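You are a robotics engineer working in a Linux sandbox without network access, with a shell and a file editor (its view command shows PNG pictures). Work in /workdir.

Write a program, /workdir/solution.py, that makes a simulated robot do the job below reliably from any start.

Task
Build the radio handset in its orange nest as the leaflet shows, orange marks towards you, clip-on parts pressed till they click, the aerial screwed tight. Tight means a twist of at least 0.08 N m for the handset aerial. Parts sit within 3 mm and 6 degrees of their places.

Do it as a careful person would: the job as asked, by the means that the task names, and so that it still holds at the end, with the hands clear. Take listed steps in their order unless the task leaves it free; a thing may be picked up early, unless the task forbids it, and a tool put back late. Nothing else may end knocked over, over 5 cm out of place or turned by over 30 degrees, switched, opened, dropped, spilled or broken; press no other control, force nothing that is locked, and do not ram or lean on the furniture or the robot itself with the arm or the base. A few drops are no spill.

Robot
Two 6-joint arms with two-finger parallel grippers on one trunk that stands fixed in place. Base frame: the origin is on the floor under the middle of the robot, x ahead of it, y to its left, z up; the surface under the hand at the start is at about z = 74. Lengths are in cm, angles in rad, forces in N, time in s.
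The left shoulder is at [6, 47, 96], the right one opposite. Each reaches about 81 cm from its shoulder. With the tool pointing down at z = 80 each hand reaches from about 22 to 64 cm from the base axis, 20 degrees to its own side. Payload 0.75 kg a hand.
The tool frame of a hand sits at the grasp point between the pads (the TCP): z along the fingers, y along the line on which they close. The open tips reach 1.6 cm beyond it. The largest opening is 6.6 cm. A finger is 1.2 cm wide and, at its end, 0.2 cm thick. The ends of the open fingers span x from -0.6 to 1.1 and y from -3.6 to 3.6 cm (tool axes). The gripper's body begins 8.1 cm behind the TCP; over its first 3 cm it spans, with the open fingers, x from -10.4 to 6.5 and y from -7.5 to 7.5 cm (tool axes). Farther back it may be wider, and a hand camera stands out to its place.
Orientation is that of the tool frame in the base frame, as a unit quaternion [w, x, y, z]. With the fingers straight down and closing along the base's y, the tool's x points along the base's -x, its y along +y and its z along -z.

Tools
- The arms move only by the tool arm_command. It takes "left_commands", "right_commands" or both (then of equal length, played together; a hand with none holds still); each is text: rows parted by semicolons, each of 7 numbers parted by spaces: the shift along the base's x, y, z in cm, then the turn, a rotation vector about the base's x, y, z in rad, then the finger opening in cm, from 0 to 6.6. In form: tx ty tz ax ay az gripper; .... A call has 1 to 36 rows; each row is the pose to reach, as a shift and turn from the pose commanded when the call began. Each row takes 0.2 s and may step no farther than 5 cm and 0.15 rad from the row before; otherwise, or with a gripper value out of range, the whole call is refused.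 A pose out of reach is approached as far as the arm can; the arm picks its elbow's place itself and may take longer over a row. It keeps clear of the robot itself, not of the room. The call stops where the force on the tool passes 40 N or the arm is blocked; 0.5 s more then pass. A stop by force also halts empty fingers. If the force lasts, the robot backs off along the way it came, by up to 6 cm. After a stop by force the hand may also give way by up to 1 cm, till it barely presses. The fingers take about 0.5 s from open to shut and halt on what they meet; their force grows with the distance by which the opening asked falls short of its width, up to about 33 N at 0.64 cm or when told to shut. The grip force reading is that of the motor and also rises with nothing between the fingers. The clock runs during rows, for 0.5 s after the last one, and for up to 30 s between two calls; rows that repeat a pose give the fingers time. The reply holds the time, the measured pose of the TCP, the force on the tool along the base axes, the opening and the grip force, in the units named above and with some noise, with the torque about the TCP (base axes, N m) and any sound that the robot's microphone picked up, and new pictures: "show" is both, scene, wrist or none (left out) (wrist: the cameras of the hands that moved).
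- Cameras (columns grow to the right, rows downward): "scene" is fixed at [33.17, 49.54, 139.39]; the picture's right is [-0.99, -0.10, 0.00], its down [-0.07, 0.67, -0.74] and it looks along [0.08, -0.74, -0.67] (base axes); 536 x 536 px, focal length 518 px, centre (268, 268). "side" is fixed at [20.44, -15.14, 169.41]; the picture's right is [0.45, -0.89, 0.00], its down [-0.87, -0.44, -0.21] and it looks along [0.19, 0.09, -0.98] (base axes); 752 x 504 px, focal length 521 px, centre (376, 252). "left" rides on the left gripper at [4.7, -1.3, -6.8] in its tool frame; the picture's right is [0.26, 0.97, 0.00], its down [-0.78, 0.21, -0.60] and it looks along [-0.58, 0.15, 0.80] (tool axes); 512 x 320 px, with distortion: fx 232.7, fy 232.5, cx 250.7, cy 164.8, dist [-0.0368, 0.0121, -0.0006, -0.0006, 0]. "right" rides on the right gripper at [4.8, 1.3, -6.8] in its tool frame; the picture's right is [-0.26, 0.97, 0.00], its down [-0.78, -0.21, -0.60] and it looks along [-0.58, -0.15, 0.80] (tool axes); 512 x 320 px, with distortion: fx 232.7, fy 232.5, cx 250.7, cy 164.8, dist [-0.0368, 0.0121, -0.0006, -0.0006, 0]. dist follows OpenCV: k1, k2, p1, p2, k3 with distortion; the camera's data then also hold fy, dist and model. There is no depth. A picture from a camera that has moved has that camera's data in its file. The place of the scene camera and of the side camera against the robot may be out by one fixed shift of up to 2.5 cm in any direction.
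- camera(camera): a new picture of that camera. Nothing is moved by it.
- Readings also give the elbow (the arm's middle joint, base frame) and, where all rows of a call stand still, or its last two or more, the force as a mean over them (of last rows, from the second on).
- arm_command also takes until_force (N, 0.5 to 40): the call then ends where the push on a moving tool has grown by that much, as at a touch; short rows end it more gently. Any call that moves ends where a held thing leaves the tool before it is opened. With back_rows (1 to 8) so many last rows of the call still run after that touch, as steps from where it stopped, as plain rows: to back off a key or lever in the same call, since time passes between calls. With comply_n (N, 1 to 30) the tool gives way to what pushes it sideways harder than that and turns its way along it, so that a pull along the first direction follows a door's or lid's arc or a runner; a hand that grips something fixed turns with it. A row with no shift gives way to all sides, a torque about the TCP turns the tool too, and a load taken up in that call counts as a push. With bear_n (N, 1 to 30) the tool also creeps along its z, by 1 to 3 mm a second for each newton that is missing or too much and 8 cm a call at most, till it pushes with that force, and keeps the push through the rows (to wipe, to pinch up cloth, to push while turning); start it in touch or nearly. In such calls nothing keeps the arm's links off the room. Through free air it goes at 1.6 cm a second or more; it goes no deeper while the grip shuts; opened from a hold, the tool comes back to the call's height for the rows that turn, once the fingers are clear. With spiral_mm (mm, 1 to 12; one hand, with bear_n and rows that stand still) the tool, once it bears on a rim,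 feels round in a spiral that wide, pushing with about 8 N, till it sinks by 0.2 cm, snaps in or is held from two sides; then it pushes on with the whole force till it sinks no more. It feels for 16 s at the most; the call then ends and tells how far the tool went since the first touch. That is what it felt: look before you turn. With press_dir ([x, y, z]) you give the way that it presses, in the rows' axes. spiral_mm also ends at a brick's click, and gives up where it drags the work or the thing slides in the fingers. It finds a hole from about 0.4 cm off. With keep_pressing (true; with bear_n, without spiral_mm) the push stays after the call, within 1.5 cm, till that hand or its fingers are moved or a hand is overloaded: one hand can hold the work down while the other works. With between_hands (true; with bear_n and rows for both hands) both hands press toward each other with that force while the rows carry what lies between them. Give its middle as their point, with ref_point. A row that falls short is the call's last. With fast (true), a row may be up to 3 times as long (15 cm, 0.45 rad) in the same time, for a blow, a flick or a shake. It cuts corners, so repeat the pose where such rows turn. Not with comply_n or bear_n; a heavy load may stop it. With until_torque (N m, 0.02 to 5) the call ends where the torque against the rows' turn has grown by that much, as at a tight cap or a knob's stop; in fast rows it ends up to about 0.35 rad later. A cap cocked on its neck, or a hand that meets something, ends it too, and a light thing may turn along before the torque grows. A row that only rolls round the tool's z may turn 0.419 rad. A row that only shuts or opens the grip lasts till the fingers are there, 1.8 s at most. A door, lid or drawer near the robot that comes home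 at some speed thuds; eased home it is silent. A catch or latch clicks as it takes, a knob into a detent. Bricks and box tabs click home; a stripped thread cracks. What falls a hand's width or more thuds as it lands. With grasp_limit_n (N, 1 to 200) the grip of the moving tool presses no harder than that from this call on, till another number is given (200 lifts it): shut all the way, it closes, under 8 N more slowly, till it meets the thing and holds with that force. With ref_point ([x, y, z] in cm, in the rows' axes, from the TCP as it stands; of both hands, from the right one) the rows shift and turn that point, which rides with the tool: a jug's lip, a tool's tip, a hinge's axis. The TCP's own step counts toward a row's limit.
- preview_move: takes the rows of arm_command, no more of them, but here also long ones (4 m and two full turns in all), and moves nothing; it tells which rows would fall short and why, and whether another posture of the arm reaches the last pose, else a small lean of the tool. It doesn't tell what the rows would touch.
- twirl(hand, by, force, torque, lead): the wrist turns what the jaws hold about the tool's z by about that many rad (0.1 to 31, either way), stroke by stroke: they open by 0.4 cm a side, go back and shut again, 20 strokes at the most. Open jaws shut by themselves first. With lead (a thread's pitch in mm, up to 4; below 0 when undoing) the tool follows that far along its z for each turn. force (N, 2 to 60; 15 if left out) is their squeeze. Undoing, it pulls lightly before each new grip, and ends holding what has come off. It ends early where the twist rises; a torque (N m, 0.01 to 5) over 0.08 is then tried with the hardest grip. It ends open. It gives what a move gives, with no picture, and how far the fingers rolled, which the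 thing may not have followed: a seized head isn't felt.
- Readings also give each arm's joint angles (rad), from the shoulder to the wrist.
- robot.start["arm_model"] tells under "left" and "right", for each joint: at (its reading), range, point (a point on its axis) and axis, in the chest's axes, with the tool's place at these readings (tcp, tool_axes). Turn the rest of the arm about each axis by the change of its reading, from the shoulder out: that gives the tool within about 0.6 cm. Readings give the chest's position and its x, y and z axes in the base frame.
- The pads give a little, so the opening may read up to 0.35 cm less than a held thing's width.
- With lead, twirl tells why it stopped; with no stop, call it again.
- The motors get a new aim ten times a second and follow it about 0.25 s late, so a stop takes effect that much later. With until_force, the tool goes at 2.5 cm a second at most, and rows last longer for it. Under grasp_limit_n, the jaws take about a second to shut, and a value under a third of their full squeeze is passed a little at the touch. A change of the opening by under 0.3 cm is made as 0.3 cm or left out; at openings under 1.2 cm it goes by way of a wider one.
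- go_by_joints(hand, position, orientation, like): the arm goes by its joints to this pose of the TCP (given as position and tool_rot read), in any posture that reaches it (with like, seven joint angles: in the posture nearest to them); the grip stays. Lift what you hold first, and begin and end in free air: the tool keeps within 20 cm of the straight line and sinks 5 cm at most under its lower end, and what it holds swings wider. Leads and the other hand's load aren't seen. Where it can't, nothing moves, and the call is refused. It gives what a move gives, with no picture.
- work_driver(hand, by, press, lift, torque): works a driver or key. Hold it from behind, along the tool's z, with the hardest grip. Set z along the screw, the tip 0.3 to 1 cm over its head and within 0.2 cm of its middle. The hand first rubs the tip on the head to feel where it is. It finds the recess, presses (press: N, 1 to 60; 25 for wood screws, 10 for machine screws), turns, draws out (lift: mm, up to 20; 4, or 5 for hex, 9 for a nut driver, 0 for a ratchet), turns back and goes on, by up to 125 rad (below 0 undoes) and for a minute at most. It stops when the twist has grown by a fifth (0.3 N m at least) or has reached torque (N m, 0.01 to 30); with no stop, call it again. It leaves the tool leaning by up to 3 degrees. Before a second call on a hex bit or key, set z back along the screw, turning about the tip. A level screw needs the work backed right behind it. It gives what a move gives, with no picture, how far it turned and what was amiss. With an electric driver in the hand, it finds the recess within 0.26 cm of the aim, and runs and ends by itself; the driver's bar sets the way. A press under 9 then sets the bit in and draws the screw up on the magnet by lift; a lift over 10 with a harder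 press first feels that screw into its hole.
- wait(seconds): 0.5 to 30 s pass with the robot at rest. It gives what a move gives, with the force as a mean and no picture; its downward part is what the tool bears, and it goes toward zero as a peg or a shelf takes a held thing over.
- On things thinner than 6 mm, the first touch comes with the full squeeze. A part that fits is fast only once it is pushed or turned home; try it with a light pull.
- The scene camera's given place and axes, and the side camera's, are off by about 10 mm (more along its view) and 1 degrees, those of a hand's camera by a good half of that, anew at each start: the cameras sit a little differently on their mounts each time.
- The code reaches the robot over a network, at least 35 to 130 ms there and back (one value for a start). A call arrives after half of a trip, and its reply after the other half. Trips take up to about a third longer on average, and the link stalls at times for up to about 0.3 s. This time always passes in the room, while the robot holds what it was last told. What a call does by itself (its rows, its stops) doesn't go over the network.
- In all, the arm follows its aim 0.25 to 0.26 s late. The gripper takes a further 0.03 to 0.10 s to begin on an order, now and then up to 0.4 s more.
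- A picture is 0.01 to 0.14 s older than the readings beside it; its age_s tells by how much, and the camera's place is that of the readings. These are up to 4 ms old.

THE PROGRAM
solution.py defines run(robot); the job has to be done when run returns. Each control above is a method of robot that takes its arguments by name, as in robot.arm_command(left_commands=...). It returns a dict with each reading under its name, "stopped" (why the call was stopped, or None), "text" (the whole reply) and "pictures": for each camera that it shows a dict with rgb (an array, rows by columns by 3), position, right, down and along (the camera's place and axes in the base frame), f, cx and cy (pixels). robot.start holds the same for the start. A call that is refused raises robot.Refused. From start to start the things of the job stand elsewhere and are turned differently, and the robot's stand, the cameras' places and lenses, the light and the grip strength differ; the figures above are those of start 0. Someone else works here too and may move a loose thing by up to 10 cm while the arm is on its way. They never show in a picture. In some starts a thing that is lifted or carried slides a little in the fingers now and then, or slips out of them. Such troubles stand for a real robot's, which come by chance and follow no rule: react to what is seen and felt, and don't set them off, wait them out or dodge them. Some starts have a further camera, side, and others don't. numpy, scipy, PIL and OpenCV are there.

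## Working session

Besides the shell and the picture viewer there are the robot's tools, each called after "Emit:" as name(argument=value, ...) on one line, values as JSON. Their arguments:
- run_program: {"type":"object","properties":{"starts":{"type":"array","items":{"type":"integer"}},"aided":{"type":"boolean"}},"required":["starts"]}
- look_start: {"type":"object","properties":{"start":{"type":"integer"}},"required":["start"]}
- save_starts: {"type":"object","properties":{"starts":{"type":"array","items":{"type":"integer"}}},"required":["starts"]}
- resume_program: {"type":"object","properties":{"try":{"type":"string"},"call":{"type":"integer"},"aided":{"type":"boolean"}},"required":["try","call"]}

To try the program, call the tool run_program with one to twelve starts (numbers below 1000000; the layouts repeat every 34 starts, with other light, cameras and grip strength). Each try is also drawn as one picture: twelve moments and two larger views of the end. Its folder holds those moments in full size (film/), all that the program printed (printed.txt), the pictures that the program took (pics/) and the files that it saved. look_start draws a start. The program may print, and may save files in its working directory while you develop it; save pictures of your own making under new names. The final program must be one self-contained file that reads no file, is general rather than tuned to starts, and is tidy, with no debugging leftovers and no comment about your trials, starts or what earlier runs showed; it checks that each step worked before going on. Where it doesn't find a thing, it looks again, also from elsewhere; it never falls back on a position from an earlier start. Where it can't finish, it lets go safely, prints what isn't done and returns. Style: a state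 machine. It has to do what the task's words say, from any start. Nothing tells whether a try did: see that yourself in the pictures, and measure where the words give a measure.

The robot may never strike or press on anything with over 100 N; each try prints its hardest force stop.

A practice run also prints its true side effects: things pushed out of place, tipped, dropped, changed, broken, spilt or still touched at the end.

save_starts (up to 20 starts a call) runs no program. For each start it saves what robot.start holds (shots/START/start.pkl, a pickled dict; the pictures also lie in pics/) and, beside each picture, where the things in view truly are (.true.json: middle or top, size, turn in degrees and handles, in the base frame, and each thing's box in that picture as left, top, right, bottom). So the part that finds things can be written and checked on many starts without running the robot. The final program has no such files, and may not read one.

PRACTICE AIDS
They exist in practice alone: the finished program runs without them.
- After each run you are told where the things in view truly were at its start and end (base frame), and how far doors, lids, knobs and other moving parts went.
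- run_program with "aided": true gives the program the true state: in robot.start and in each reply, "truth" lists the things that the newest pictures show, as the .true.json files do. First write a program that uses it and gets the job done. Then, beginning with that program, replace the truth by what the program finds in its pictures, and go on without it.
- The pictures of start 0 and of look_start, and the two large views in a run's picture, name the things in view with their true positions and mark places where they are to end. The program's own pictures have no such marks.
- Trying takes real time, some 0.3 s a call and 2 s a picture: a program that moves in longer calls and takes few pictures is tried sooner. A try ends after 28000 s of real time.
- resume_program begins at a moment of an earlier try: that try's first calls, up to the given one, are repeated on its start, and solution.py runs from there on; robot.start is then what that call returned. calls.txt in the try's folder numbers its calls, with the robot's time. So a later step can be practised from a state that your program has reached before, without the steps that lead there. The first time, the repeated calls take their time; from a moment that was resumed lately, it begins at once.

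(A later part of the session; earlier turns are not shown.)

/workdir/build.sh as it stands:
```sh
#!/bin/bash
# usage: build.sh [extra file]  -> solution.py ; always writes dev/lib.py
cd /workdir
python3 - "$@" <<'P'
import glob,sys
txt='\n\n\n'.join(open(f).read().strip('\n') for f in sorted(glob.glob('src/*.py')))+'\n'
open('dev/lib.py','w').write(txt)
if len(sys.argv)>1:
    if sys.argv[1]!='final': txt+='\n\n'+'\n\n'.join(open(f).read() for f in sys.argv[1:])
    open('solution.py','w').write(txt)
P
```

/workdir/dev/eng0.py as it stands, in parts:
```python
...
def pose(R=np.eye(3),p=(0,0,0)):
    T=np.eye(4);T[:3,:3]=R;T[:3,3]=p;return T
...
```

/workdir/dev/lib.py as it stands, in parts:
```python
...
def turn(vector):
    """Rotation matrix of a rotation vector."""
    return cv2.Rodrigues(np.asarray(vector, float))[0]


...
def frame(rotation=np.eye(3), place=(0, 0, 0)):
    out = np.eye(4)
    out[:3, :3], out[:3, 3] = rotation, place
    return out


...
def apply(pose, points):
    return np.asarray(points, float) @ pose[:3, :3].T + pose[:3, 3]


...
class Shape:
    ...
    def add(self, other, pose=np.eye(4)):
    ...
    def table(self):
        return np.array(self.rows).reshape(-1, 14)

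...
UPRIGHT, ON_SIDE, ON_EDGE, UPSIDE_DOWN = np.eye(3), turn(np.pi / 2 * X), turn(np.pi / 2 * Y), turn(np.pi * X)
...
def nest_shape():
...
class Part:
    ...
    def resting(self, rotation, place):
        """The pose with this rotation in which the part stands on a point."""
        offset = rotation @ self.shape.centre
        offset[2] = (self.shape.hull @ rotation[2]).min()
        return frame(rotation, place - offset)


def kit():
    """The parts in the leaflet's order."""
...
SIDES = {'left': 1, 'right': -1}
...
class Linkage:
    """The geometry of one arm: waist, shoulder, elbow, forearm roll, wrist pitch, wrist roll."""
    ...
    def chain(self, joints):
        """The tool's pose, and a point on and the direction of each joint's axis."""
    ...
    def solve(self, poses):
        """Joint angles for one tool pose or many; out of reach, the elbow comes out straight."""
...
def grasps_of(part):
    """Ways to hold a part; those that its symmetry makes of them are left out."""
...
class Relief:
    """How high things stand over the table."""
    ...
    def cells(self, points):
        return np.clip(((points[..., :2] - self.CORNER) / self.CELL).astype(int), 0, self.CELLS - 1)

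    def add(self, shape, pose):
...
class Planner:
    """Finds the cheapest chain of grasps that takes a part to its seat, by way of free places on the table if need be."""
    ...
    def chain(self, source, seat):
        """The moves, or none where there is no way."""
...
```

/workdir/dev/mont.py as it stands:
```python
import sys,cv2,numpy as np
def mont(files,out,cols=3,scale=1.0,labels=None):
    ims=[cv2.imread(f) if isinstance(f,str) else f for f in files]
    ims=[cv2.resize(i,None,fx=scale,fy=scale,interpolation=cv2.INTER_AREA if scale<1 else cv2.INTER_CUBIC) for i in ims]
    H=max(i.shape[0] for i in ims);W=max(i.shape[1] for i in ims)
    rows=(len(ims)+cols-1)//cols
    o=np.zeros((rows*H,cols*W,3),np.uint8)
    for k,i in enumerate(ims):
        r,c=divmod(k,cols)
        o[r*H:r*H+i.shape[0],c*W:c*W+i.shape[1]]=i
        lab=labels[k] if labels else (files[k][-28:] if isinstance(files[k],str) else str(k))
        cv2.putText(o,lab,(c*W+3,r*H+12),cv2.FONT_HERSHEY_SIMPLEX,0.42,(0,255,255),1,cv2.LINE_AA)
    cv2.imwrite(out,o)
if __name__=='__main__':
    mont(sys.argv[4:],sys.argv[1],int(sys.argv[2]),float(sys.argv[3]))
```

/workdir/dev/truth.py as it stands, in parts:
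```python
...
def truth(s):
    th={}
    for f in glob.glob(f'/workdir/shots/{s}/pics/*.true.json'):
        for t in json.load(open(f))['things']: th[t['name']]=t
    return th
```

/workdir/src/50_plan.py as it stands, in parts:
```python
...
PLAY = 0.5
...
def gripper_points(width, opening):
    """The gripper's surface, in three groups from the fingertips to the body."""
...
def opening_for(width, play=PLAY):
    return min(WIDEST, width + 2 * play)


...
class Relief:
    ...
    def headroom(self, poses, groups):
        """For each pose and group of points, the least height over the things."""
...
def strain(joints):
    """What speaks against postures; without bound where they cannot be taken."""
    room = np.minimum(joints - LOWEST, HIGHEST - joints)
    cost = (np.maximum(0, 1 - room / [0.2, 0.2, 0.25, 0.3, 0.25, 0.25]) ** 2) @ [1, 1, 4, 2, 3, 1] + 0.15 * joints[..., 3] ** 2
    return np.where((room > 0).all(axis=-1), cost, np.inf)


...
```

```bash
cd /workdir; cat src/50_plan.py; cat dev/viz.py dev/truth.py dev/lay.py
```

```text
# ---------------------------------------------------------------- planning grasps

PLAY = 0.5
BODY_MARGINS = (0.06, 0.35, 0.9)


def lattice(xs, ys, zs, spacing):
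    return np.array(list(product(*(np.linspace(a, b, int(np.ceil((b - a) / spacing)) + 1) for a, b in (xs, ys, zs)))))


def finger_points(rows, count, width, opening):
    """Points on the space that both fingers sweep between two widths."""
    steps = np.linspace(0, 1, count)[:, None]
    return np.array([(x, side * y, z) for z, x0, x1, y0, y1 in rows[0] + steps * (rows[1] - rows[0])
                     for x in (x0, (x0 + x1) / 2, x1) for y in (width / 2 + y0, opening / 2 + y1) for side in (-1, 1)])


def gripper_points(width, opening):
    """The gripper's surface, in three groups from the fingertips to the body."""
    around = np.linspace(0, 2 * np.pi, 12, endpoint=False)
    wrist = [(4 * np.cos(a), 4 * np.sin(a), z) for a in around for z in (-13, -16, -19, -22)]
    return (finger_points(FINGER[:2], 7, width, opening),
            np.vstack([finger_points(rows, 4, width, opening) for rows in (FINGER[1:3], FINGER[2:], KNUCKLE)]),
            np.vstack([lattice((-10.4, 6.5), (-7.5, 7.5), (-8.1, -8.1), 1.9), lattice((3.0, 6.4), (-3.4, 3.4), (-7.0, -5.6), 1.7), wrist]))


def opening_for(width, play=PLAY):
    return min(WIDEST, width + 2 * play)


@dataclass
class Grasp:
    """The tool's pose in a part's axes, the width between the pads, and what speaks against it."""
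    pose: np.ndarray
    width: float
    cost: float


def grasps_of(part):
    """Ways to hold a part; those that its symmetry makes of them are left out."""
    found = []
    for hold in part.holds:
        spans = np.array(hold.spans)
        width = np.ptp(spans[hold.axis])
        spans[hold.axis] = spans[hold.axis].mean()
        face = lattice(*spans, 0.1)
        area = np.prod(np.delete(np.ptp(spans, axis=1), hold.axis)) / len(face)
        gripper = np.vstack(gripper_points(width + 0.1, opening_for(width)))
        for side, angle, point, depth in product((1, -1) if part.symmetry == 1 else (1,), np.radians(np.arange(0, 360, 7.5)),
                                                 hold.points, (0.0, 0.2, 0.4, 0.65, 0.9)):
            across = side * np.eye(3)[hold.axis]
            forward = turn(angle * across) @ np.eye(3)[hold.axis - 1]
            rotation = np.c_[np.cross(across, forward), across, forward]
            pose = frame(rotation, point - rotation @ [PAD_X, 0, TIP - depth])
            x, _, z = apply(inverse(pose), face).T
            covered = area * ((z < TIP) & (z > 0) & (np.abs(x - PAD_X) < 0.5 + 0.25 * (TIP - z))).sum()
            if covered > 0.22:
                found.append(Grasp(pose, width, hold.cost + 0.5 / covered + 0.12 * (point[0] - part.shape.centre[0]) ** 2))
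        mine = [grasp for grasp in found if grasp.width == width]
        poses = np.array([grasp.pose for grasp in mine])
        touching = part.shape.holds(placed(poses, gripper), grow=0.02).any(axis=1)
        found = [grasp for grasp in found if grasp.width != width] + [g for g, bad in zip(mine, touching) if not bad]
    return found


def placed(poses, points):
    """The points at each of the poses."""
    return points @ np.swapaxes(poses[:, :3, :3], 1, 2) + poses[:, None, :3, 3]


class Relief:
    """How high things stand over the table."""

    CELL, CORNER, CELLS = 0.125, np.array([10.0, -70.0]), np.array([680, 1120])

    def __init__(self, level):
        self.heights = np.full(self.CELLS, level, np.float32)

    def cells(self, points):
        return np.clip(((points[..., :2] - self.CORNER) / self.CELL).astype(int), 0, self.CELLS - 1)

    def add(self, shape, pose):
        for corners in shape.corners:
            corners = apply(pose, corners)
            cells = self.cells(corners)
            low, high = cells.min(axis=0), cells.max(axis=0) + 1
            window = self.heights[low[0]:high[0], low[1]:high[1]]
            patch = cv2.fillConvexPoly(np.zeros_like(window), cv2.convexHull((cells - low)[:, ::-1].astype(np.int32)),
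                                       float(corners[:, 2].max()))
            np.maximum(window, patch, out=window)

    @cached_property
    def grown(self):
        sizes = [2 * int(np.ceil(margin / self.CELL)) + 1 for margin in BODY_MARGINS]
        return [cv2.dilate(self.heights, cv2.getStructuringElement(cv2.MORPH_ELLIPSE, (size, size))) for size in sizes]

    def headroom(self, poses, groups):
        """For each pose and group of points, the least height over the things."""
        out = []
        for heights, points in zip(self.grown, groups):
            points = placed(poses, points)
            cells = self.cells(points)
            out.append((points[..., 2] - heights[cells[..., 0], cells[..., 1]]).min(axis=1))
        return np.array(out).T


def strain(joints):
    """What speaks against postures; without bound where they cannot be taken."""
    room = np.minimum(joints - LOWEST, HIGHEST - joints)
    cost = (np.maximum(0, 1 - room / [0.2, 0.2, 0.25, 0.3, 0.25, 0.25]) ** 2) @ [1, 1, 4, 2, 3, 1] + 0.15 * joints[..., 3] ** 2
    return np.where((room > 0).all(axis=-1), cost, np.inf)


@dataclass
class Move:
    """One hand takes a part from one pose to another; its poses hold whatever turn the part's symmetry allows."""
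    side: str
    grasp: Grasp
    source: np.ndarray
    target: np.ndarray
    final: bool
    cost: float


class Planner:
    """Finds the cheapest chain of grasps that takes a part to its seat, by way of free places on the table if need be."""

    REGRASP = 7.0

    def __init__(self, part, grasps, belief, relief, stops, banned=()):
        self.part, self.grasps, self.belief, self.relief, self.banned = part, grasps, belief, relief, banned
        self.poses = np.array([grasp.pose for grasp in grasps])
        self.widths = np.array([grasp.width for grasp in grasps])
        self.costs = np.array([grasp.cost for grasp in grasps])
        self.turns = np.array([frame(turn(2 * np.pi * k / part.symmetry * Z)) for k in range(part.symmetry)])
        self.stops, self.rated = stops, {}

    def rate(self, pose, seat=False):
        """For each hand and grasp, the cost of holding the part at this pose, and the best turn for it."""
        tools = (pose @ self.turns)[:, None] @ self.poses
        possible = (np.abs(tools[..., 2, 1]) < 0.08) & (tools[..., 2, 2] < -0.5)
        tools = tools[possible]
        widths = np.broadcast_to(self.widths, possible.shape)[possible]
        tilt = np.arcsin(tools[:, 2, 0])
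        strains = np.array([strain(self.belief.rough_joints(side, tools)) for side in SIDES])
        room = np.zeros((len(tools), 3))
        for width in np.unique(widths):
            these = (widths == width) & np.isfinite(strains).any(axis=0)
            room[these] = self.relief.headroom(tools[these], gripper_points(width, opening_for(width, 0.3 if seat else PLAY)))
        awkward = np.where(tilt < 0, 4.0 if seat else 2.5, 2.0) * tilt ** 2
        tight = np.maximum(0, 1 - room / [0.3, 1.0, 4.0]) ** 2 @ [3, 3, 3]
        costs = np.full((2, *possible.shape), np.inf)
        costs[:, possible] = np.where((room > [0.1, 0.3, 0.6]).all(axis=1), strains + awkward + tight, np.inf)
        return costs.min(axis=1), costs.argmin(axis=1)

    def stop(self, index):
        if index not in self.rated:
            self.rated[index] = self.rate(self.stops[index])
        return self.rated[index]

    def link(self, source, target, rated_source, rated_target, final):
        costs = rated_source[0] + rated_target[0] + self.costs
        side, index = np.unravel_index(costs.argmin(), costs.shape)
        return Move(list(SIDES)[side], self.grasps[index], source @ self.turns[rated_source[1][side, index]],
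                    target @ self.turns[rated_target[1][side, index]], final, costs[side, index])

    def chain(self, source, seat):
        """The moves, or none where there is no way."""
        first, last = self.rate(source), self.rate(seat, seat=True)
        best = [self.link(source, seat, first, last, True)]
        if best[0].cost < self.REGRASP + 4:
            return best
        heads = [self.link(source, stop, first, self.stop(k), False) for k, stop in enumerate(self.stops)]
        tails = [self.link(stop, seat, self.stop(k), last, True) for k, stop in enumerate(self.stops)]
        chains = [best, *zip(heads, tails)]
        if min(map(self.price, chains)) > 2 * self.REGRASP + 8:
            cheapest = [np.argsort([move.cost for move in moves])[:40] for moves in (heads, tails)]
            chains += [(heads[a], self.link(self.stops[a], self.stops[b], self.stop(a), self.stop(b), False), tails[b])
                       for a, b in product(*cheapest)]
        best = min(chains, key=self.price)
        return list(best) if np.isfinite(self.price(best)) else []

    def price(self, chain):
        return sum(move.cost for move in chain) + self.REGRASP * (len(chain) - 1)
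import sys,pickle,json,glob; sys.path.insert(0,'/workdir/dev')
from lib import *
from mont import mont
np.set_printoptions(precision=3,suppress=True,linewidth=160)
def bgr(view,g=0.7): return (np.clip(view.rgb/1.15,0,1)**g*255).astype('u1')[...,::-1].copy()
def overlay(view,items,s=3,crop=None,g=0.7,pad=12):
    im=cv2.resize(bgr(view,g),None,fx=s,fy=s,interpolation=cv2.INTER_CUBIC)
    allp=[]
    for k,it in enumerate(items):
        shape,pose=it[:2];scr=it[2] if len(it)>2 else ()
        e=visible_edges(view,shape,pose,scr,most=1500)
        if len(e.index)==0: continue
        off,cl=edge_offsets(view,e,1.5); allp.append(e.pixels)
        for p,o,c in zip(e.pixels,off,cl):
            col=(0,255,0) if c>.5 and abs(o)<.8 else (255,0,255)
            cv2.circle(im,tuple(int(x) for x in np.round(((p+.5)*s-.5)*16)),14 if s>=3 else 8,col,-1,cv2.LINE_AA,4)
    if crop is True and allp:
        P=np.vstack(allp);a=np.maximum(P.min(0)-pad,0);b=P.max(0)+pad;crop=(*a,*b)
    if crop not in (None,True):
        x0,y0,x1,y1=[int(c*s) for c in crop];im=im[y0:y1,x0:x1]
    return im
def loadpic(f):
    j=json.load(open(f[:-4]+'.json'));j['rgb']=cv2.imread(f)[...,::-1];return j
def ortho(view,pose,z,ext,S,g=0.7):
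    u,v=np.meshgrid(np.arange(-ext[0],ext[0],1/S),np.arange(ext[1],-ext[1],-1/S))
    uv=view.project(apply(pose,np.stack([u,v,np.full_like(u,z)],-1))).astype('f4')
    im=cv2.remap(bgr(view,g),uv[...,0],uv[...,1],cv2.INTER_CUBIC)
    for x in range(-int(ext[0]),int(ext[0])+1):
        for y in range(-int(ext[1]),int(ext[1])+1):
            cv2.drawMarker(im,(int(round((x+ext[0])*S)),int(round((ext[1]-y)*S))),(255,255,0) if x and y else (0,0,255),cv2.MARKER_CROSS,5)
    return im
def crude_fingers(view):
    d=(cv2.GaussianBlur(view.rgb.max(2),(0,0),1)<0.33).astype('u1')
    d=cv2.morphologyEx(d,cv2.MORPH_OPEN,np.ones((5,5),'u1'))
    m=np.zeros_like(d)
    return m
def bundle(builder,par,free,obs,iters=6,sig=None,verbose=True,reach=(3,2,1.5,1.5,1.5,1.5,1.5,1.5)):
    """obs: list of [view,pose,screens]; refines params and poses"""
    par=dict(par);p0=dict(par)
    for it in range(iters):
        sh=builder(par);tabs=[]
        for k in free:
            for eps in (1e-4,-1e-4):
                t=builder({**par,k:par[k]+eps}).table
                if t.shape==sh.table.shape: break
            tabs.append((t[:,:3]-sh.table[:,:3])/eps)
        n=len(free);H=np.zeros((n+6*len(obs),)*2);g=np.zeros(len(H));rs=[]
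        for i,o in enumerate(obs):
            e=visible_edges(o[0],sh,o[1],o[2] if len(o)>2 else (),most=2000)
            if len(e.index)<8: continue
            off,cl=edge_offsets(o[0],e,reach[min(it,7)]);J=edge_jacobian(o[0],e,o[1])
            A=np.c_[np.array([(t[e.index]*J[:,3:]).sum(1) for t in tabs]).T,J]
            w=cl*e.weights/(1+(off/(0.5*reach[min(it,7)]))**2)**2/0.25
            ix=np.r_[np.arange(n),n+6*i+np.arange(6)]
            H[np.ix_(ix,ix)]+=A.T@(A*w[:,None]);g[ix]+=A.T@(w*off);rs.append(np.sqrt((w*off**2).sum()/w.sum()))
            if len(o)>3:
                F=o[4];H[np.ix_(ix[n:],ix[n:])]+=F;g[ix[n:]]+=F@gap(o[1],o[3])
        for j,k in enumerate(free): H[j,j]+=1/0.3**2;g[j]+=(p0[k]-par[k])/0.3**2
        H+=np.eye(len(H))*1e-2
        d=np.linalg.solve(H,g);C=np.linalg.inv(H)
        for j,k in enumerate(free): par[k]+=d[j]
        for i,o in enumerate(obs): o[1]=nudge(o[1],d[n+6*i:n+6*i+6])
    if verbose: print(' '.join('%s=%.3f(%.3f)'%(k,par[k],np.sqrt(C[j,j])) for j,k in enumerate(free)),'rms',np.mean(rs).round(3))
    return par
import json,glob,pickle,numpy as np
def truth(s):
    th={}
    for f in glob.glob(f'/workdir/shots/{s}/pics/*.true.json'):
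        for t in json.load(open(f))['things']: th[t['name']]=t
    return th
from truth import *
ab={'handset case':'case','nine-volt battery':'bat','circuit board':'brd','radio crystal':'xtl','green power button':'btn','blue stick unit':'bst','yellow stick unit':'yst','handset cover':'cov','handset aerial':'aer','red lamp lens':'len','blue thumb cap':'bcp','yellow thumb cap':'ycp','handset leaflet':'leaf'}
if __name__=='__main__':
  for s in range(34):
    T=truth(s)
    print(s,' '.join('%s %d,%d,%d'%(a,*T[n]['centre'][:2],T[n]['yaw']) if a in('case','cov','brd','leaf') else '%s %d,%d'%(a,*T[n]['centre'][:2]) for n,a in ab.items() if n in T))
```

View /workdir/start0/pics/000_scene.png

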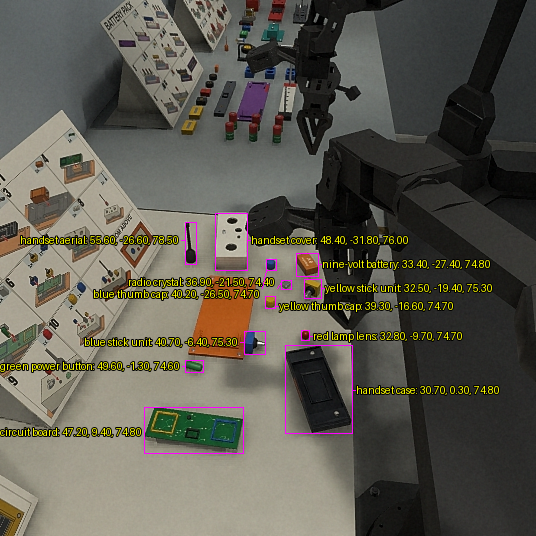

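```bash
cd /workdir; cd dev; python3 lay.py; python3 -c "
import pickle;n=pickle.load(open('nests.pkl','rb'));print({k:tuple(round(float(a),1) for a in v) for k,v in n.items()})"; cat m4.py | head -40; cat t2.py; cat f1.py | head -20; ls /workdir/runs
```

```text
0 case 30,0,110 bat 33,-27 brd 47,9,-2 xtl 36,-21 btn 49,-1 bst 40,-6 yst 32,-19 cov 48,-31,-82 aer 55,-26 len 32,-9 bcp 40,-26 ycp 39,-16
1 case 34,0,-108 bat 45,-33 brd 45,15,-108 xtl 38,-17 btn 36,-12 bst 30,-29 yst 37,-29 cov 58,-9,-88 aer 51,-24 len 57,3 bcp 56,-20 ycp 52,-11 leaf 76,-6,-98
2 case 40,9,-109 bat 42,-10 brd 54,34,-80 xtl 59,-11 btn 34,-5 bst 39,-2 yst 50,-16 cov 63,13,-80 aer 66,-7 len 55,21 bcp 63,-14 ycp 34,20
3 case 39,2,30 bat 42,14 brd 56,25,177 xtl 39,-12 btn 44,32 bst 46,-6 yst 44,-13 cov 63,1,-79 aer 55,-12 len 49,19 bcp 34,-11 ycp 44,-18
4 case 34,4,-101 bat 39,-6 brd 51,27,90 xtl 32,-6 btn 41,-13 bst 30,15 yst 54,-13 cov 60,11,-89 aer 58,-5 len 40,26 bcp 38,-18 ycp 51,-18
5 case 47,-20,109 bat 59,15 brd 37,35,81 xtl 34,12 btn 49,25 bst 34,0 yst 42,-5 cov 62,3,95 aer 57,-19 len 52,17 bcp 56,-11 ycp 62,-22
6 case 36,3,-89 bat 27,5 brd 54,27,-101 xtl 58,-15 btn 41,-10 bst 37,-11 yst 29,-19 cov 57,3,-91 aer 46,-17 len 48,22 bcp 29,-10 ycp 64,-21
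7 case 30,-7,-95 bat 35,9 brd 44,21,-4 xtl 39,-24 btn 28,26 bst 52,-25 yst 44,8 cov 52,4,-90 aer 51,-12 len 33,23 bcp 47,-22 ycp 33,3
8 case 31,11,115 bat 41,-5 brd 34,29,-72 xtl 38,-12 btn 41,7 bst 47,-17 yst 51,17 cov 59,9,-84 aer 54,-8 len 53,0 bcp 52,8 ycp 54,-4
9 case 35,3,-127 bat 37,-18 brd 53,20,-137 xtl 34,-8 btn 56,11 bst 46,10 yst 50,-23 cov 58,-5,-79 aer 58,-18 len 30,20 bcp 29,-20 ycp 50,-18
10 case 59,24,105 bat 64,-3 brd 40,23,-6 xtl 38,-21 btn 62,3 bst 41,-28 yst 45,-20 cov 55,-21,85 aer 61,-13 len 36,6 bcp 59,-2 ycp 41,-10
11 case 36,-9,81 bat 28,-7 brd 47,12,6 xtl 40,-28 btn 31,-23 bst 34,-29 yst 42,-22 cov 58,-8,-95 aer 60,-19 len 35,6 bcp 39,1 ycp 29,-28 leaf 75,0,-85
12 case 39,-31,-175 bat 52,-29 brd 36,17,-133 xtl 51,-22 btn 45,6 bst 40,-16 yst 34,-11 cov 57,-9,84 aer 57,-23 len 57,1 bcp 38,6 ycp 46,-24
13 case 27,13,-82 bat 38,-31 brd 40,15,177 xtl 49,-27 btn 25,-1 bst 54,-18 yst 32,-12 cov 34,-22,-164 aer 49,-22 len 30,0 bcp 23,-21 ycp 31,-30 leaf 72,-3,-100
14 case 34,0,2 bat 44,-20 brd 41,25,-22 xtl 34,-12 btn 42,-15 bst 51,14 yst 36,-20 cov 56,2,-92 aer 59,-14 len 39,5 bcp 35,14 ycp 50,-14 leaf 72,-2,-89
15 case 34,-25,122 bat 49,-30 brd 48,12,26 xtl 38,-10 btn 41,5 bst 32,-10 yst 34,0 cov 57,-6,-100 aer 58,-19 len 59,6 bcp 55,-33 ycp 49,-20
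16 case 32,13,60 bat 30,-12 brd 54,32,98 xtl 41,-9 btn 50,17 bst 61,-10 yst 34,-20 cov 59,2,-105 aer 51,-13 len 38,-10 bcp 52,11 ycp 63,14
17 case 29,-14,10 bat 37,-22 brd 47,7,-11 xtl 26,5 btn 30,19 bst 36,-30 yst 46,-25 cov 52,-6,-98 aer 54,-19 len 36,11 bcp 30,-30 ycp 26,-22 leaf 70,0,-91
18 case 29,1,-91 bat 43,-16 brd 42,17,-3 xtl 31,-24 btn 32,12 bst 47,7 yst 42,-23 cov 57,-2,-106 aer 47,-22 len 36,26 bcp 33,-16 ycp 53,-14
19 case 33,4,-89 bat 44,-12 brd 35,22,-82 xtl 33,-12 btn 27,14 bst 51,-9 yst 63,-12 cov 59,3,-78 aer 57,-8 len 50,22 bcp 43,-17 ycp 54,20
20 case 42,17,-96 bat 36,-4 brd 53,31,-61 xtl 53,-17 btn 60,0 bst 55,-7 yst 40,-10 cov 63,12,-70 aer 49,-9 len 33,25 bcp 62,-16 ycp 32,-12
21 case 28,-2,28 bat 47,-23 brd 46,24,34 xtl 48,0 btn 36,18 bst 50,-14 yst 37,-31 cov 48,11,-177 aer 54,-22 len 36,-20 bcp 62,-24 ycp 29,-20 leaf 69,0,-90
22 case 35,12,-87 bat 43,6 brd 50,27,-48 xtl 43,-2 btn 48,-3 bst 64,-16 yst 46,-12 cov 62,3,68 aer 52,-13 len 41,24 bcp 62,22 ycp 57,-11
23 case 40,27,-171 bat 53,-21 brd 58,25,-100 xtl 37,-13 btn 42,2 bst 43,-9 yst 36,-23 cov 62,-1,-91 aer 49,-13 len 38,0 bcp 61,10 ycp 46,10
24 case 30,17,73 bat 30,-30 brd 33,-8,61 xtl 45,-22 btn 33,-18 bst 40,-30 yst 33,-38 cov 57,-10,-93 aer 63,-25 len 40,-21 bcp 42,-25 ycp 41,-35 leaf 75,0,-91
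25 case 28,-11,-14 bat 38,-28 brd 43,9,172 xtl 55,-23 btn 33,19 bst 54,3 yst 56,-3 cov 53,-36,-91 aer 49,-14 len 27,16 bcp 54,-12 ycp 47,-30 leaf 72,-13,-93
26 case 42,21,-143 bat 35,8 brd 47,10,-1 xtl 53,-21 btn 40,-13 bst 32,-7 yst 35,0 cov 61,-3,-90 aer 57,-18 len 29,9 bcp 39,-19 ycp 44,-22
27 case 38,-1,29 bat 44,-12 brd 56,19,-156 xtl 44,12 btn 46,24 bst 38,8 yst 45,-19 cov 62,2,-85 aer 52,-19 len 32,9 bcp 61,-11 ycp 42,7
28 case 36,15,95 bat 41,-37 brd 41,-1,105 xtl 59,-23 btn 48,9 bst 32,-15 yst 45,-25 cov 53,17,-11 aer 60,-12 len 51,5 bcp 39,-11 ycp 61,-7 leaf 76,-6,-87
29 case 35,-6,-89 bat 29,-32 brd 52,13,-55 xtl 37,-36 btn 57,-1 bst 31,-18 yst 56,-25 cov 57,-13,-88 aer 49,-29 len 43,3 bcp 58,-35 ycp 44,-28
30 case 33,10,-13 bat 40,-11 brd 41,23,-24 xtl 50,-11 btn 39,34 bst 31,-1 yst 56,-15 cov 57,4,95 aer 49,-5 len 59,19 bcp 50,-16 ycp 46,-15
31 case 33,2,-68 bat 41,-19 brd 56,14,-136 xtl 29,-19 btn 42,22 bst 43,17 yst 30,-10 cov 58,-5,72 aer 62,-21 len 30,23 bcp 35,-16 ycp 60,-26
32 case 32,-13,72 bat 37,-36 brd 57,-9,76 xtl 57,-18 btn 29,3 bst 51,-29 yst 35,-29 cov 63,-37,10 aer 59,-29 len 43,5 bcp 38,1 ycp 40,-7
33 case 31,-9,-80 bat 35,-25 brd 55,12,120 xtl 51,-25 btn 33,1 bst 28,6 yst 58,-26 cov 50,-11,-96 aer 57,-11 len 31,12 bcp 39,6 ycp 27,-20
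{0: (46.6, -9.4, -90.4), 1: (45.5, -7.6, -90.1), 2: (49.1, 8.6, -90.8), 3: (54.3, 7.0, -89.9), 4: (45.2, 8.0, -91.2), 5: (55.3, 1.1, -90.0), 6: (45.2, 3.4, -90.1), 7: (42.8, -1.8, -89.8), 8: (47.7, 3.1, -90.3), 9: (48.7, -2.3, -90.7), 10: (53.0, -2.3, -90.0), 11: (46.2, -6.2, -89.6), 12: (45.2, -7.3, -90.7), 13: (39.3, -8.5, -89.3), 14: (45.4, 1.7, -90.1), 15: (44.7, -10.9, -89.7), 16: (50.2, 6.3, -89.6), 17: (39.0, -9.1, -89.5), 18: (44.8, -2.0, -89.8), 19: (45.7, 4.9, -89.8), 20: (47.8, 6.7, -90.2), 21: (38.7, -1.6, -90.1), 22: (50.7, 3.9, -89.0), 23: (55.8, 0.6, -87.7), 24: (42.6, -8.9, -90.5), 25: (40.2, -7.3, -89.9), 26: (48.0, -5.1, -89.8), 27: (53.5, 0.1, -90.2), 28: (50.6, -9.2, -90.5), 29: (51.5, -11.4, -90.2), 30: (48.2, 8.6, -90.3), 31: (48.3, -3.4, -89.8), 32: (44.3, -12.9, -90.5), 33: (42.7, -7.6, -89.9)}
from m3 import *
import m3
def tpose(t):
    R=turn([0,0,np.radians(t['yaw'])])
    if t['tilt']>45: R=R@turn([np.pi/2,0,0]) if 'crystal' in t['name'] else R@turn([0,np.pi/2,0])
    c=np.array(t['centre'],float)
    if t['tilt']<45: c[2]=74+t['size'][2]/2
    return frame(R,c-R[:,2]*t['size'][2]/2)
P['cap'].update(r=.8,r1=.68);P['lens'].update(r=.55);P['button'].update(r=.55);P['aerial'].update(r=.85,r1=.25,r2=.35)
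def adj(T):
    R,p=T[:3,:3],T[:3,3];A=np.zeros((6,6));A[:3,:3]=A[3:,3:]=R;A[3:,:3]=np.cross(np.eye(3),p)@R;return A
if __name__=='__main__':
    data=pickle.load(open('m3.pkl','rb'))
    SH={n:f(P[k]) for n,(k,f) in B.items()}
    V=[];WW=[];W0=[]
    for d,(s,LL,W,C) in enumerate(data):
        TT=truth(s);W.update({n:tpose(TT[n]) for n in B if n in TT})
        if s==1:
            v=mkv(LL[17]);W['nest']=frame(turn([0,0,np.radians(-86)]),(45.6,-8.1,74))
        WW.append(W);W0.append(dict(W))
        for i,l in enumerate(LL):
            v=mkv(l)
            if s==1 or 10<=i<=27: C[i]=inverse(scene_fit(v,SH,W).pose)
            V.append([d,v,C[i],l])
    fixed={('board','b1'),('battery','a0'),('crystal','h'),('crystal','a'),('crystal','b'),('stick','a')}
    free=[(k,q) for k in P for q in P[k] if (k,q) not in fixed];P0={k:dict(v) for k,v in P.items()}
    objs=[(d,n) for d in range(2) for n in WW[d]]
    NF=len(free);N=NF+6*len(objs)+6*len(V)
    for it,reach in enumerate((8,6,4,3,3,2,2,1.5,1.5,1.5,1.5)):
        SH={n:f(P[k]) for n,(k,f) in B.items()};D={}
        for n,(k,f) in B.items():
            D[n]=[]
            for j,(kk,q) in enumerate(free):
                if kk!=k or it<2: continue
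                for eps in(1e-4,-1e-4):
                    t=f({**P[k],q:P[k][q]+eps}).table
                    if t.shape==SH[n].table.shape: D[n].append((j,(t[:,:3]-SH[n].table[:,:3])/eps));break
        H=np.zeros((N,N));g=np.zeros(N);sh=[]
        for i,(d,v,C,l) in enumerate(V):
            ic=NF+6*len(objs)+6*i+np.arange(6);a=bb=0
import sys,time,pickle; sys.path.insert(0,'/workdir/dev')
from lib import *
def run(robot):
    log=[];rng=np.random.default_rng(0);t0=time.time()
    a=Arm(robot,'left');a.regain();L=a.linkage
    def rec(tag,**k): log.append(dict(tag=tag,aim=a.aim,q=a.joints,bias=a.bias.copy(),F=a.force,r={k:v for k,v in a.reply.items() if k not in('pictures','truth')},**k));pickle.dump(log,open('log.pkl','wb'))
    def go(q,n):
        s=np.linspace(0,1,n+1)[1:];s=s*s*(3-2*s);a.follow(a.joints+s[:,None]*(q-a.joints))
    a.opening=0
    for k,(R,p) in enumerate(((turn([-.45,.2,0])@turn([0,0,.5])@DOWN,(31,19,74)),(turn([-.5,-.3,0])@turn([0,0,-1.0])@DOWN,(55,15,74)))):
        T=frame(R,np.array(p)-1.6*R[:,2]);up=lambda z:L.solve(shift(z=z)@T)
        go(up(12),10);go(up(2.5),4);rec(('hover',k),goal=up(2.5))
        for i in range(4):
            goal=L.solve(shift(*rng.normal(0,.15,3))@shift(z=2.5)@T)
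            for j in range(3):
                a.follow([goal]);rec(('fine',k,i,j),goal=goal);a.bias=a.bias+.5*(a.joints-goal)
        for z in np.arange(2,-3,-.4):
            a.follow([up(z+.2),up(z)])
            if (L.tool(a.joints)-T)[2,3]>z+.25: break
        rec(('touch',k))
        q=a.joints;tip=apply(L.tool(q),[.3,0,1.6])
        try:
            for F in ((0,0,-5),(0,0,-12),(0,0,-20),(0,0,-26),(7,0,-20),(-7,0,-20),(0,7,-20),(0,-7,-20),(5,5,-20),(-5,-5,-20),(0,0,-20),(0,0,-10),(0,0,-3)):
                aim=a.aim_for(q,0)+a.give(q,F,tip);a.send([a.aim+(aim-a.aim)*f for f in(.5,1,1,1)]);rec(('press',k,F),tip=tip)
        except Setback as e: print(e)
        go(up(12),6);rec(('up',k),goal=up(12))
from viz import *
def fingers(p,w):
    s=Shape()
    for k in(-1,1):
        tip=np.array([(p['x0'],0,1.6),(p['x1'],0,1.6),(p['x1'],p['t'],1.6),(p['x0'],p['t'],1.6)]);root=np.array([(p['X0'],0,-1.4),(p['X1'],0,-1.4),(p['X2'],p['T'],-1.4),(p['X0'],p['T'],-1.4)])
        tip,root=[(a+[0,w/2+p['o'],0])*[1,k,1] for a in(tip,root)]
        c=np.vstack([tip,root]).mean(0);s.solid(np.vstack([tip,root]))
        N=[]
        for i in range(4):
            n=unit(np.cross(tip[i]-root[i],root[(i+1)%4]-root[i]));N.append(n*np.sign(n@(root[i]-c)))
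        for i in range(4):
            s.edge(tip[i],root[i],N[i-1],N[i],'dark',0);s.edge(tip[i],tip[(i+1)%4],N[i],Z,'dark',0)
    return s
def mount(h):
    k=1 if h=='right' else -1
    return frame(squared_up(np.array([[-.258*k,.966,0],[-.775,-.207*k,-.598],[-.577,-.154*k,.802]]).T),(4.8,1.28*k,-6.78))
par=dict(x0=-.4,x1=.3,t=.15,X0=-.9,X1=1.2,X2=1.1,T=1.3,o=0)
if __name__=='__main__':
    obs=[];ims=[]
    for s in range(34):
003_start1
004_start1
005_start21
006_start21
007_start1
007_start21
008_start1
008_start2
008_start3
008_start4
009_start1
010_start1
011_start1
012_start1
```

```bash
cd /workdir; ./build.sh; cat > dev/common.py <<'E'
import sys,time,pickle; sys.path.insert(0,'/workdir/dev')
from lib import *
from truth import truth
np.set_printoptions(precision=3,suppress=True,linewidth=170)
NAMES={'handset case':'case','nine-volt battery':'battery','circuit board':'board','radio crystal':'crystal','green power button':'button','blue stick unit':'blue stick','yellow stick unit':'yellow stick','handset cover':'cover','handset aerial':'aerial','red lamp lens':'lens','blue thumb cap':'blue cap','yellow thumb cap':'yellow cap'}
def tpose(t):
    R=turn([0,0,np.radians(t['yaw'])])
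    if t['tilt']>45: R=R@turn([np.pi/2,0,0]) if 'crystal' in t['name'] else R@turn([0,np.pi/2,0])
    c=np.array(t['centre'],float)
    return frame(R,c-R[:,2]*t['size'][2]/2)
NESTS=pickle.load(open('/workdir/dev/nests.pkl','rb'))
E
cat > dev/p1.py <<'E'
from common import *
class B:
    L={s:Linkage(s,(0,0,96)) for s in SIDES}
    def rough_joints(self,side,tools): return self.L[side].solve(tools)
parts=kit();t=time.time();G={p.name:grasps_of(p) for p in parts};print({k:len(v) for k,v in G.items()},time.time()-t)
NS=nest_shape()
def stops_for(part,relief,nest):
    free=cv2.distanceTransform((relief.heights<74.05).astype('u1'),cv2.DIST_L2,5)*relief.CELL
    xs,ys=np.meshgrid(*[relief.CORNER[k]+relief.CELL*np.arange(relief.CELLS[k]) for k in (0,1)],indexing='ij')
    rad=np.linalg.norm(part.shape.hull-part.shape.centre,axis=1).max();out=[]
    for hx,hy in ((32,0),(35,14),(35,-14)):
        cost=np.hypot(xs-hx,ys-hy)+4*np.maximum(0,rad+3-free)+100*(xs<30)
        i=np.unravel_index(cost.argmin(),cost.shape);pl=np.array([xs[i],ys[i],74])
        for R in part.rests:
            n=24 if R is not UPRIGHT and R is not UPSIDE_DOWN else max(1,24//part.symmetry)
            for k in range(n):
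                P=part.resting(turn(2*np.pi*k/24*Z)@R,pl)
                pts=apply(P,np.vstack([part.shape.table[::8,:3]]));c=relief.cells(pts)
                if free[c[:,0],c[:,1]].min()>0.8: out.append(P)
    return out
tot=0
for s in map(int,sys.argv[1:]) if len(sys.argv)>1 else range(34):
    T=truth(s);nx,ny,nyaw=NESTS[s];N=frame(turn(np.radians(nyaw)*Z),(nx,ny,74))
    for k,v in NAMES.items():
        p=[p for p in parts if p.name==v][0];p.pose=tpose(T[k])
    line=[];t=time.time()
    for p in parts:
        R=Relief(74.);R.add(NS,N)
        for o in parts:
            if o is not p: R.add(o.shape,o.pose)
        ch=Planner(p,G[p.name],B(),R,stops_for(p,R,N)).chain(p.pose,N@p.seat)
        tl=lambda P,m:int(np.degrees(np.arcsin((P@m.grasp.pose)[2,0])))
        line.append(p.name[:2]+p.name[-2:]+':'+('NONE' if not ch else '|'.join('%s%d>%d'%(m.side[0],tl(m.source,m),tl(m.target,m)) for m in ch)+'(%.0f)'%max(m.cost for m in ch)))
        tot+=len(ch);p.pose=N@p.seat
    print(s,' '.join(line),'%.0fs'%(time.time()-t),flush=True)
print(tot)
E
cd dev; OPENBLAS_NUM_THREADS=1 timeout 550 python3 p1.py 0 1 3 17 23
```

```text
{'case': 2196, 'battery': 2400, 'board': 2242, 'button': 1390, 'crystal': 1200, 'blue stick': 960, 'yellow stick': 960, 'cover': 2762, 'aerial': 1924, 'lens': 430, 'blue cap': 670, 'yellow cap': 670} 9.791881561279297
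0 case:r7>7(1) bary:r0>0(0) bord:l30>30(4) buon:NONE cral:NONE blck:l-45>45(5) yeck:r0>0|r-52>37(7) coer:r7>7(0) aeal:r0>0(1) lens:r-14>-14(3) blap:r-14>-14(2) yeap:r-14>-14(2) 20s
1 case:r0>0(1) bary:r7>7(1) bord:l30>30(3) buon:r-45>45(6) cral:NONE blck:r-45>45(5) yeck:r0>0|r37>-52(6) coer:r-30>-30(3) aeal:r0>0(1) lens:l29>29(3) blap:r-14>-14(2) yeap:r22>22(3) 13s
3 case:l14>14(2) bary:l14>14(2) bord:l0>0|l22>22(2) buon:l-45>44(6) cral:NONE blck:r0>0|l-45>44(5) yeck:NONE coer:NONE aeal:r45>44(7) lens:l-14>-14(3) blap:l22>22(3) yeap:r29>29(3) 22s
17 case:r0>0(1) bary:r0>0(0) bord:l22>22(2) buon:l-45>45(6) cral:NONE blck:r-45>45(6) yeck:r-7>-7|r-45>45(5) coer:r-14>-14(1) aeal:r0>0(1) lens:l-22>-22(3) blap:r-14>-14(2) yeap:r-14>-14(2) 14s
23 case:NONE bary:NONE bord:l-37>-37(6) buon:l-45>44(6) cral:NONE blck:r-7>-7|l-45>45(5) yeck:r-45>45(5) coer:NONE aeal:r37>37(4) lens:l29>29(3) blap:l29>29(3) yeap:r37>37(5) 24s
55
```

```bash
cd /workdir; sed -i 's/(0.0, 0.2, 0.4, 0.65, 0.9)):/(-0.2, 0.0, 0.2, 0.45, 0.8)):/' src/50_plan.py; ./build.sh; cat > dev/p2.py <<'E'
from common import *
L={s:Linkage(s,(0,0,96)) for s in SIDES}
parts=kit();NS=nest_shape()
def why(p,G,R,pose,seat):
    turns=np.array([frame(turn(2*np.pi*k/p.symmetry*Z)) for k in range(p.symmetry)])
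    tools=((pose@turns)[:,None]@np.array([g.pose for g in G]));W=np.broadcast_to([g.width for g in G],tools.shape[:2])
    ok=(np.abs(tools[...,2,1])<.08)&(tools[...,2,2]<-.5);tools=tools[ok];W=W[ok]
    tilt=np.round(np.degrees(np.arcsin(tools[:,2,0]))*2)/2
    room=np.zeros((len(tools),3))
    for w in np.unique(W): room[W==w]=R.headroom(tools[W==w],gripper_points(w,opening_for(w,.3 if seat else PLAY)))
    st=np.array([strain(L[s].solve(tools)) for s in SIDES])
    for t in np.unique(tilt):
        m=tilt==t;cl=(room>[.1,.3,.6]).all(1)&m
        print('  %5.1f'%t,'room',room[m].max(0),'clear',cl.sum(),'strain',st[:,m].min(1),'both',st[:,cl].min(1) if cl.any() else None)
s=int(sys.argv[1]);T=truth(s);nx,ny,nyaw=NESTS[s];N=frame(turn(np.radians(nyaw)*Z),(nx,ny,74))
for k,v in NAMES.items(): [p for p in parts if p.name==v][0].pose=tpose(T[k])
for p in parts:
    if p.name in sys.argv[2:]:
        R=Relief(74.);R.add(NS,N)
        for o in parts:
            if o is not p: R.add(o.shape,o.pose)
        G=grasps_of(p)
        if 'src' in sys.argv: print(p.name,'source');why(p,G,R,p.pose,False)
        print(p.name,'seat');why(p,G,R,N@p.seat,True)
    p.pose=N@p.seat
E
cd dev; OPENBLAS_NUM_THREADS=1 python3 p2.py 23 case battery; python3 p2.py 1 crystal src
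```

```text
case seat
  -60.0 room [-2.527 -1.719 -3.092] clear 0 strain [inf inf] both None
  -52.5 room [-2.283 -0.415  0.697] clear 0 strain [0.952   inf] both None
  -45.0 room [-2.173 -0.165  1.948] clear 0 strain [0.837   inf] both None
  -37.5 room [-2.063 -0.669  3.182] clear 0 strain [0.956   inf] both None
  -30.0 room [-1.955 -0.363  4.379] clear 0 strain [inf inf] both None
  -22.5 room [-1.851 -0.089  5.518] clear 0 strain [inf inf] both None
  -15.0 room [-1.879  0.148  6.473] clear 0 strain [inf inf] both None
   -7.5 room [-1.937  0.346  7.142] clear 0 strain [inf inf] both None
   -0.0 room [-2.   0.5  5.2] clear 0 strain [inf inf] both None
    7.5 room [-1.937  0.3    5.484] clear 0 strain [inf inf] both None
   15.0 room [-1.879  0.056  5.636] clear 0 strain [inf inf] both None
   22.5 room [-1.874 -0.226  5.655] clear 0 strain [inf inf] both None
   30.0 room [-1.985 -0.541  4.204] clear 0 strain [inf inf] both None
   37.5 room [-2.099 -0.166  2.316] clear 0 strain [0.892   inf] both None
   45.0 room [-2.215 -0.417  0.406] clear 0 strain [0.834   inf] both None
   52.5 room [-2.331 -0.698 -1.494] clear 0 strain [0.995   inf] both None
   60.0 room [-2.444 -1.004 -3.351] clear 0 strain [inf inf] both None
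battery seat
  -60.0 room [ 0.162 -1.219 -2.367] clear 0 strain [inf inf] both None
  -52.5 room [0.311 0.748 1.197] clear 0 strain [inf inf] both None
  -45.0 room [0.373 1.1   2.448] clear 2 strain [inf inf] both [inf inf]
  -37.5 room [0.439 1.431 3.282] clear 5 strain [inf inf] both [inf inf]
  -30.0 room [0.507 1.896 4.655] clear 12 strain [inf inf] both [inf inf]
  -22.5 room [0.576 2.456 5.783] clear 16 strain [inf inf] both [inf inf]
  -15.0 room [0.646 2.685 6.836] clear 19 strain [inf inf] both [inf inf]
   -7.5 room [0.714 2.869 6.691] clear 22 strain [inf inf] both [inf inf]
   -0.0 room [0.78  2.863 7.1  ] clear 28 strain [inf inf] both [inf inf]
    7.5 room [0.714 2.808 6.155] clear 21 strain [inf inf] both [inf inf]
   15.0 room [0.645 2.332 6.136] clear 15 strain [inf inf] both [inf inf]
   22.5 room [0.576 1.831 6.155] clear 12 strain [inf inf] both [inf inf]
   30.0 room [0.506 1.559 4.704] clear 9 strain [inf inf] both [inf inf]
   37.5 room [0.438 1.215 2.816] clear 2 strain [inf inf] both [inf inf]
   45.0 room [0.372 0.848 0.906] clear 0 strain [inf inf] both None
   52.5 room [ 0.31   0.465 -0.994] clear 0 strain [inf inf] both None
   60.0 room [ 0.04   0.073 -2.851] clear 0 strain [inf inf] both None
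crystal source
  -60.0 room [ 0.073 -0.825 -6.348] clear 0 strain [inf inf] both None
  -52.5 room [0.131 1.248 0.097] clear 0 strain [  inf 0.131] both None
  -45.0 room [0.193 1.6   1.348] clear 3 strain [ inf 0.11] both [ inf 0.11]
  -37.5 room [0.259 1.931 2.582] clear 4 strain [  inf 0.087] both [  inf 0.087]
  -30.0 room [0.327 2.237 3.779] clear 8 strain [  inf 0.063] both [  inf 0.063]
  -22.5 room [0.396 2.511 4.918] clear 9 strain [ inf 0.04] both [ inf 0.04]
  -15.0 room [0.466 2.748 5.979] clear 11 strain [  inf 0.019] both [  inf 0.019]
   -7.5 room [0.534 2.854 6.946] clear 14 strain [inf  0.] both [inf  0.]
   -0.0 room [0.6  3.1  7.11] clear 13 strain [inf  0.] both [inf  0.]
    7.5 room [0.534 2.701 6.949] clear 14 strain [inf  0.] both [inf  0.]
   15.0 room [0.465 2.656 4.583] clear 11 strain [inf  0.] both [inf  0.]
   22.5 room [0.396 2.374 2.836] clear 7 strain [inf  0.] both [inf  0.]
   30.0 room [0.326 2.059 1.004] clear 4 strain [  inf 0.048] both [inf inf]
   37.5 room [ 0.258  1.715 -0.884] clear 0 strain [  inf 0.065] both None
   45.0 room [ 0.192  1.348 -2.794] clear 0 strain [  inf 0.082] both None
   52.5 room [ 0.13   0.965 -4.694] clear 0 strain [  inf 0.099] both None
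   60.0 room [ 0.072  0.573 -6.551] clear 0 strain [  inf 0.263] both None
crystal seat
  -52.5 room [0.421 3.6   3.295] clear 6 strain [0.459 0.279] both [0.459 0.279]
  -45.0 room [0.483 3.419 4.526] clear 8 strain [0.439 0.195] both [0.439 0.195]
  -37.5 room [0.549 3.092 5.743] clear 11 strain [0.682 0.118] both [0.682 0.118]
  -30.0 room [0.617 3.127 6.925] clear 13 strain [  inf 0.061] both [  inf 0.061]
  -22.5 room [0.686 3.068 7.999] clear 12 strain [  inf 0.026] both [  inf 0.026]
  -15.0 room [0.756 3.151 7.266] clear 19 strain [  inf 0.009] both [  inf 0.009]
   -7.5 room [0.824 2.541 8.558] clear 24 strain [  inf 0.002] both [  inf 0.002]
   -0.0 room [0.89 3.32 8.42] clear 28 strain [inf  0.] both [inf  0.]
    7.5 room [0.824 3.145 8.159] clear 24 strain [  inf 0.002] both [  inf 0.002]
   15.0 room [0.755 3.059 7.833] clear 17 strain [  inf 0.009] both [  inf 0.009]
   22.5 room [0.686 3.126 7.683] clear 13 strain [  inf 0.027] both [  inf 0.027]
   30.0 room [0.616 3.076 6.924] clear 12 strain [  inf 0.063] both [  inf 0.063]
   37.5 room [0.548 3.284 5.036] clear 8 strain [0.578 0.121] both [0.578 0.121]
   45.0 room [0.482 3.318 3.126] clear 6 strain [0.414 0.199] both [0.414 0.199]
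   52.5 room [0.42  3.196 1.226] clear 7 strain [0.471 0.283] both [0.471 0.283]
   60.0 room [ 0.262  2.51  -0.731] clear 0 strain [  inf 0.379] both None
```

```bash
cd /workdir/dev; cat nests.py; ls ../shots/23/pics; python3 -c "
import json;print(json.load(open('../shots/23/pics/000_scene.true.json'))['things'][:2]);print(json.load(open('../shots/23/pics/000_scene.true.json')).keys())"
```

```text
from viz import *
from truth import truth
N=nest_shape();out={}
for s in range(34):
    st=pickle.load(open(f'../shots/{s}/start.pkl','rb'));T=truth(s);res=[]
    for cam in('scene','side'):
        if cam not in st['pictures']: continue
        v=View(st['pictures'][cam]);hsv=cv2.cvtColor(np.clip(v.rgb,0,5),cv2.COLOR_RGB2HSV)
        m=((hsv[...,0]>12)&(hsv[...,0]<38)&(hsv[...,1]>.55)).astype('u1')
        n,lab,stt,c=cv2.connectedComponentsWithStats(m)
        for k in np.argsort(-stt[1:,4])[:3]+1:
            P=v.on_level(np.argwhere(lab==k)[:,::-1],74.4)[:,:2];(x,y),(a,b),ang=cv2.minAreaRect(P.astype('f4'))
            if a<b: a,b,ang=b,a,ang+90
            if 30<x<65 and abs(y)<25: res.append((abs(a-18.4)+abs(b-8.9),x,y,(ang%180)-180))
    out[s]=min(res)[1:];print(s,np.round(min(res),1),end=' | ')
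pickle.dump(out,open('nests.pkl','wb'))
000_left.json
000_left.png
000_left.true.json
000_right.json
000_right.png
000_right.true.json
000_scene.json
000_scene.png
000_scene.true.json
000_side.json
000_side.png
000_side.true.json
[{'name': 'handset case', 'centre': [40.2, 27.9, 74.8], 'size': [14.0, 5.8, 1.6], 'yaw': -171.0, 'tilt': 0, 'foot_top_z': [74.0, 75.6], 'box': [345, 203, 416, 261]}, {'name': 'nine-volt battery', 'centre': [53.7, -21.8, 74.8], 'size': [4.8, 2.6, 1.7], 'yaw': 100.0, 'tilt': 0, 'foot_top_z': [74.0, 75.7], 'box': [185, 404, 217, 435]}]
dict_keys(['time_s', 'things'])
```

Emit:
look_start(start=23)

```text
t: 0.0
left_position: [33.35, 11.75, 99.24]
left_tool_rot: [-0.006, 0.001, 1.0, 0.009]
left_wrist_force: [0.3, 0.0, 0.6]
left_ft_torque: [-0.05, -0.01, -0.01]
left_width: 6.59
left_gripper_force: 0.0
left_joint angles: [0.911, 0.326, 0.0, 1.354, 0.0, 1.484, 0.908]
left_elbow: [15.39, 34.89, 122.49]
right_position: [33.14, -12.14, 101.13]
right_tool_rot: [-0.007, -0.003, 1.0, -0.009]
right_wrist_force: [-0.9, 0.0, -1.1]
right_ft_torque: [0.01, -0.03, -0.01]
right_width: 6.59
right_gripper_force: 0.2
right_joint angles: [0.909, 0.305, 0.0, 1.323, 0.002, 1.538, 0.904]
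right_elbow: [15.0, -35.39, 122.8]
chest position: [-0.01, -0.01, 95.99]
chest axes: [[1.0, 0.0004, 0.0], [-0.0004, 1.0, 0.0], [0.0, 0.0, 1.0]]
pictures: runs/013_start23/pics/000_scene.png, runs/013_start23/pics/000_right.png, runs/013_start23/pics/000_left.png, runs/013_start23/pics/000_side.png
```

```bash
cd /workdir; cat dev/mont.py; python3 -c "
import cv2,numpy as np
a=cv2.imread('runs/013_start23/pics/000_scene.png');b=cv2.imread('runs/013_start23/pics/000_side.png')
h=max(a.shape[0],b.shape[0]);im=np.zeros((h,a.shape[1]+b.shape[1],3),'u1');im[:a.shape[0],:a.shape[1]]=a;im[:b.shape[0],a.shape[1]:]=b;cv2.imwrite('tmp/a.png',im)"
```

```text
import sys,cv2,numpy as np
def mont(files,out,cols=3,scale=1.0,labels=None):
    ims=[cv2.imread(f) if isinstance(f,str) else f for f in files]
    ims=[cv2.resize(i,None,fx=scale,fy=scale,interpolation=cv2.INTER_AREA if scale<1 else cv2.INTER_CUBIC) for i in ims]
    H=max(i.shape[0] for i in ims);W=max(i.shape[1] for i in ims)
    rows=(len(ims)+cols-1)//cols
    o=np.zeros((rows*H,cols*W,3),np.uint8)
    for k,i in enumerate(ims):
        r,c=divmod(k,cols)
        o[r*H:r*H+i.shape[0],c*W:c*W+i.shape[1]]=i
        lab=labels[k] if labels else (files[k][-28:] if isinstance(files[k],str) else str(k))
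        cv2.putText(o,lab,(c*W+3,r*H+12),cv2.FONT_HERSHEY_SIMPLEX,0.42,(0,255,255),1,cv2.LINE_AA)
    cv2.imwrite(out,o)
if __name__=='__main__':
    mont(sys.argv[4:],sys.argv[1],int(sys.argv[2]),float(sys.argv[3]))
```

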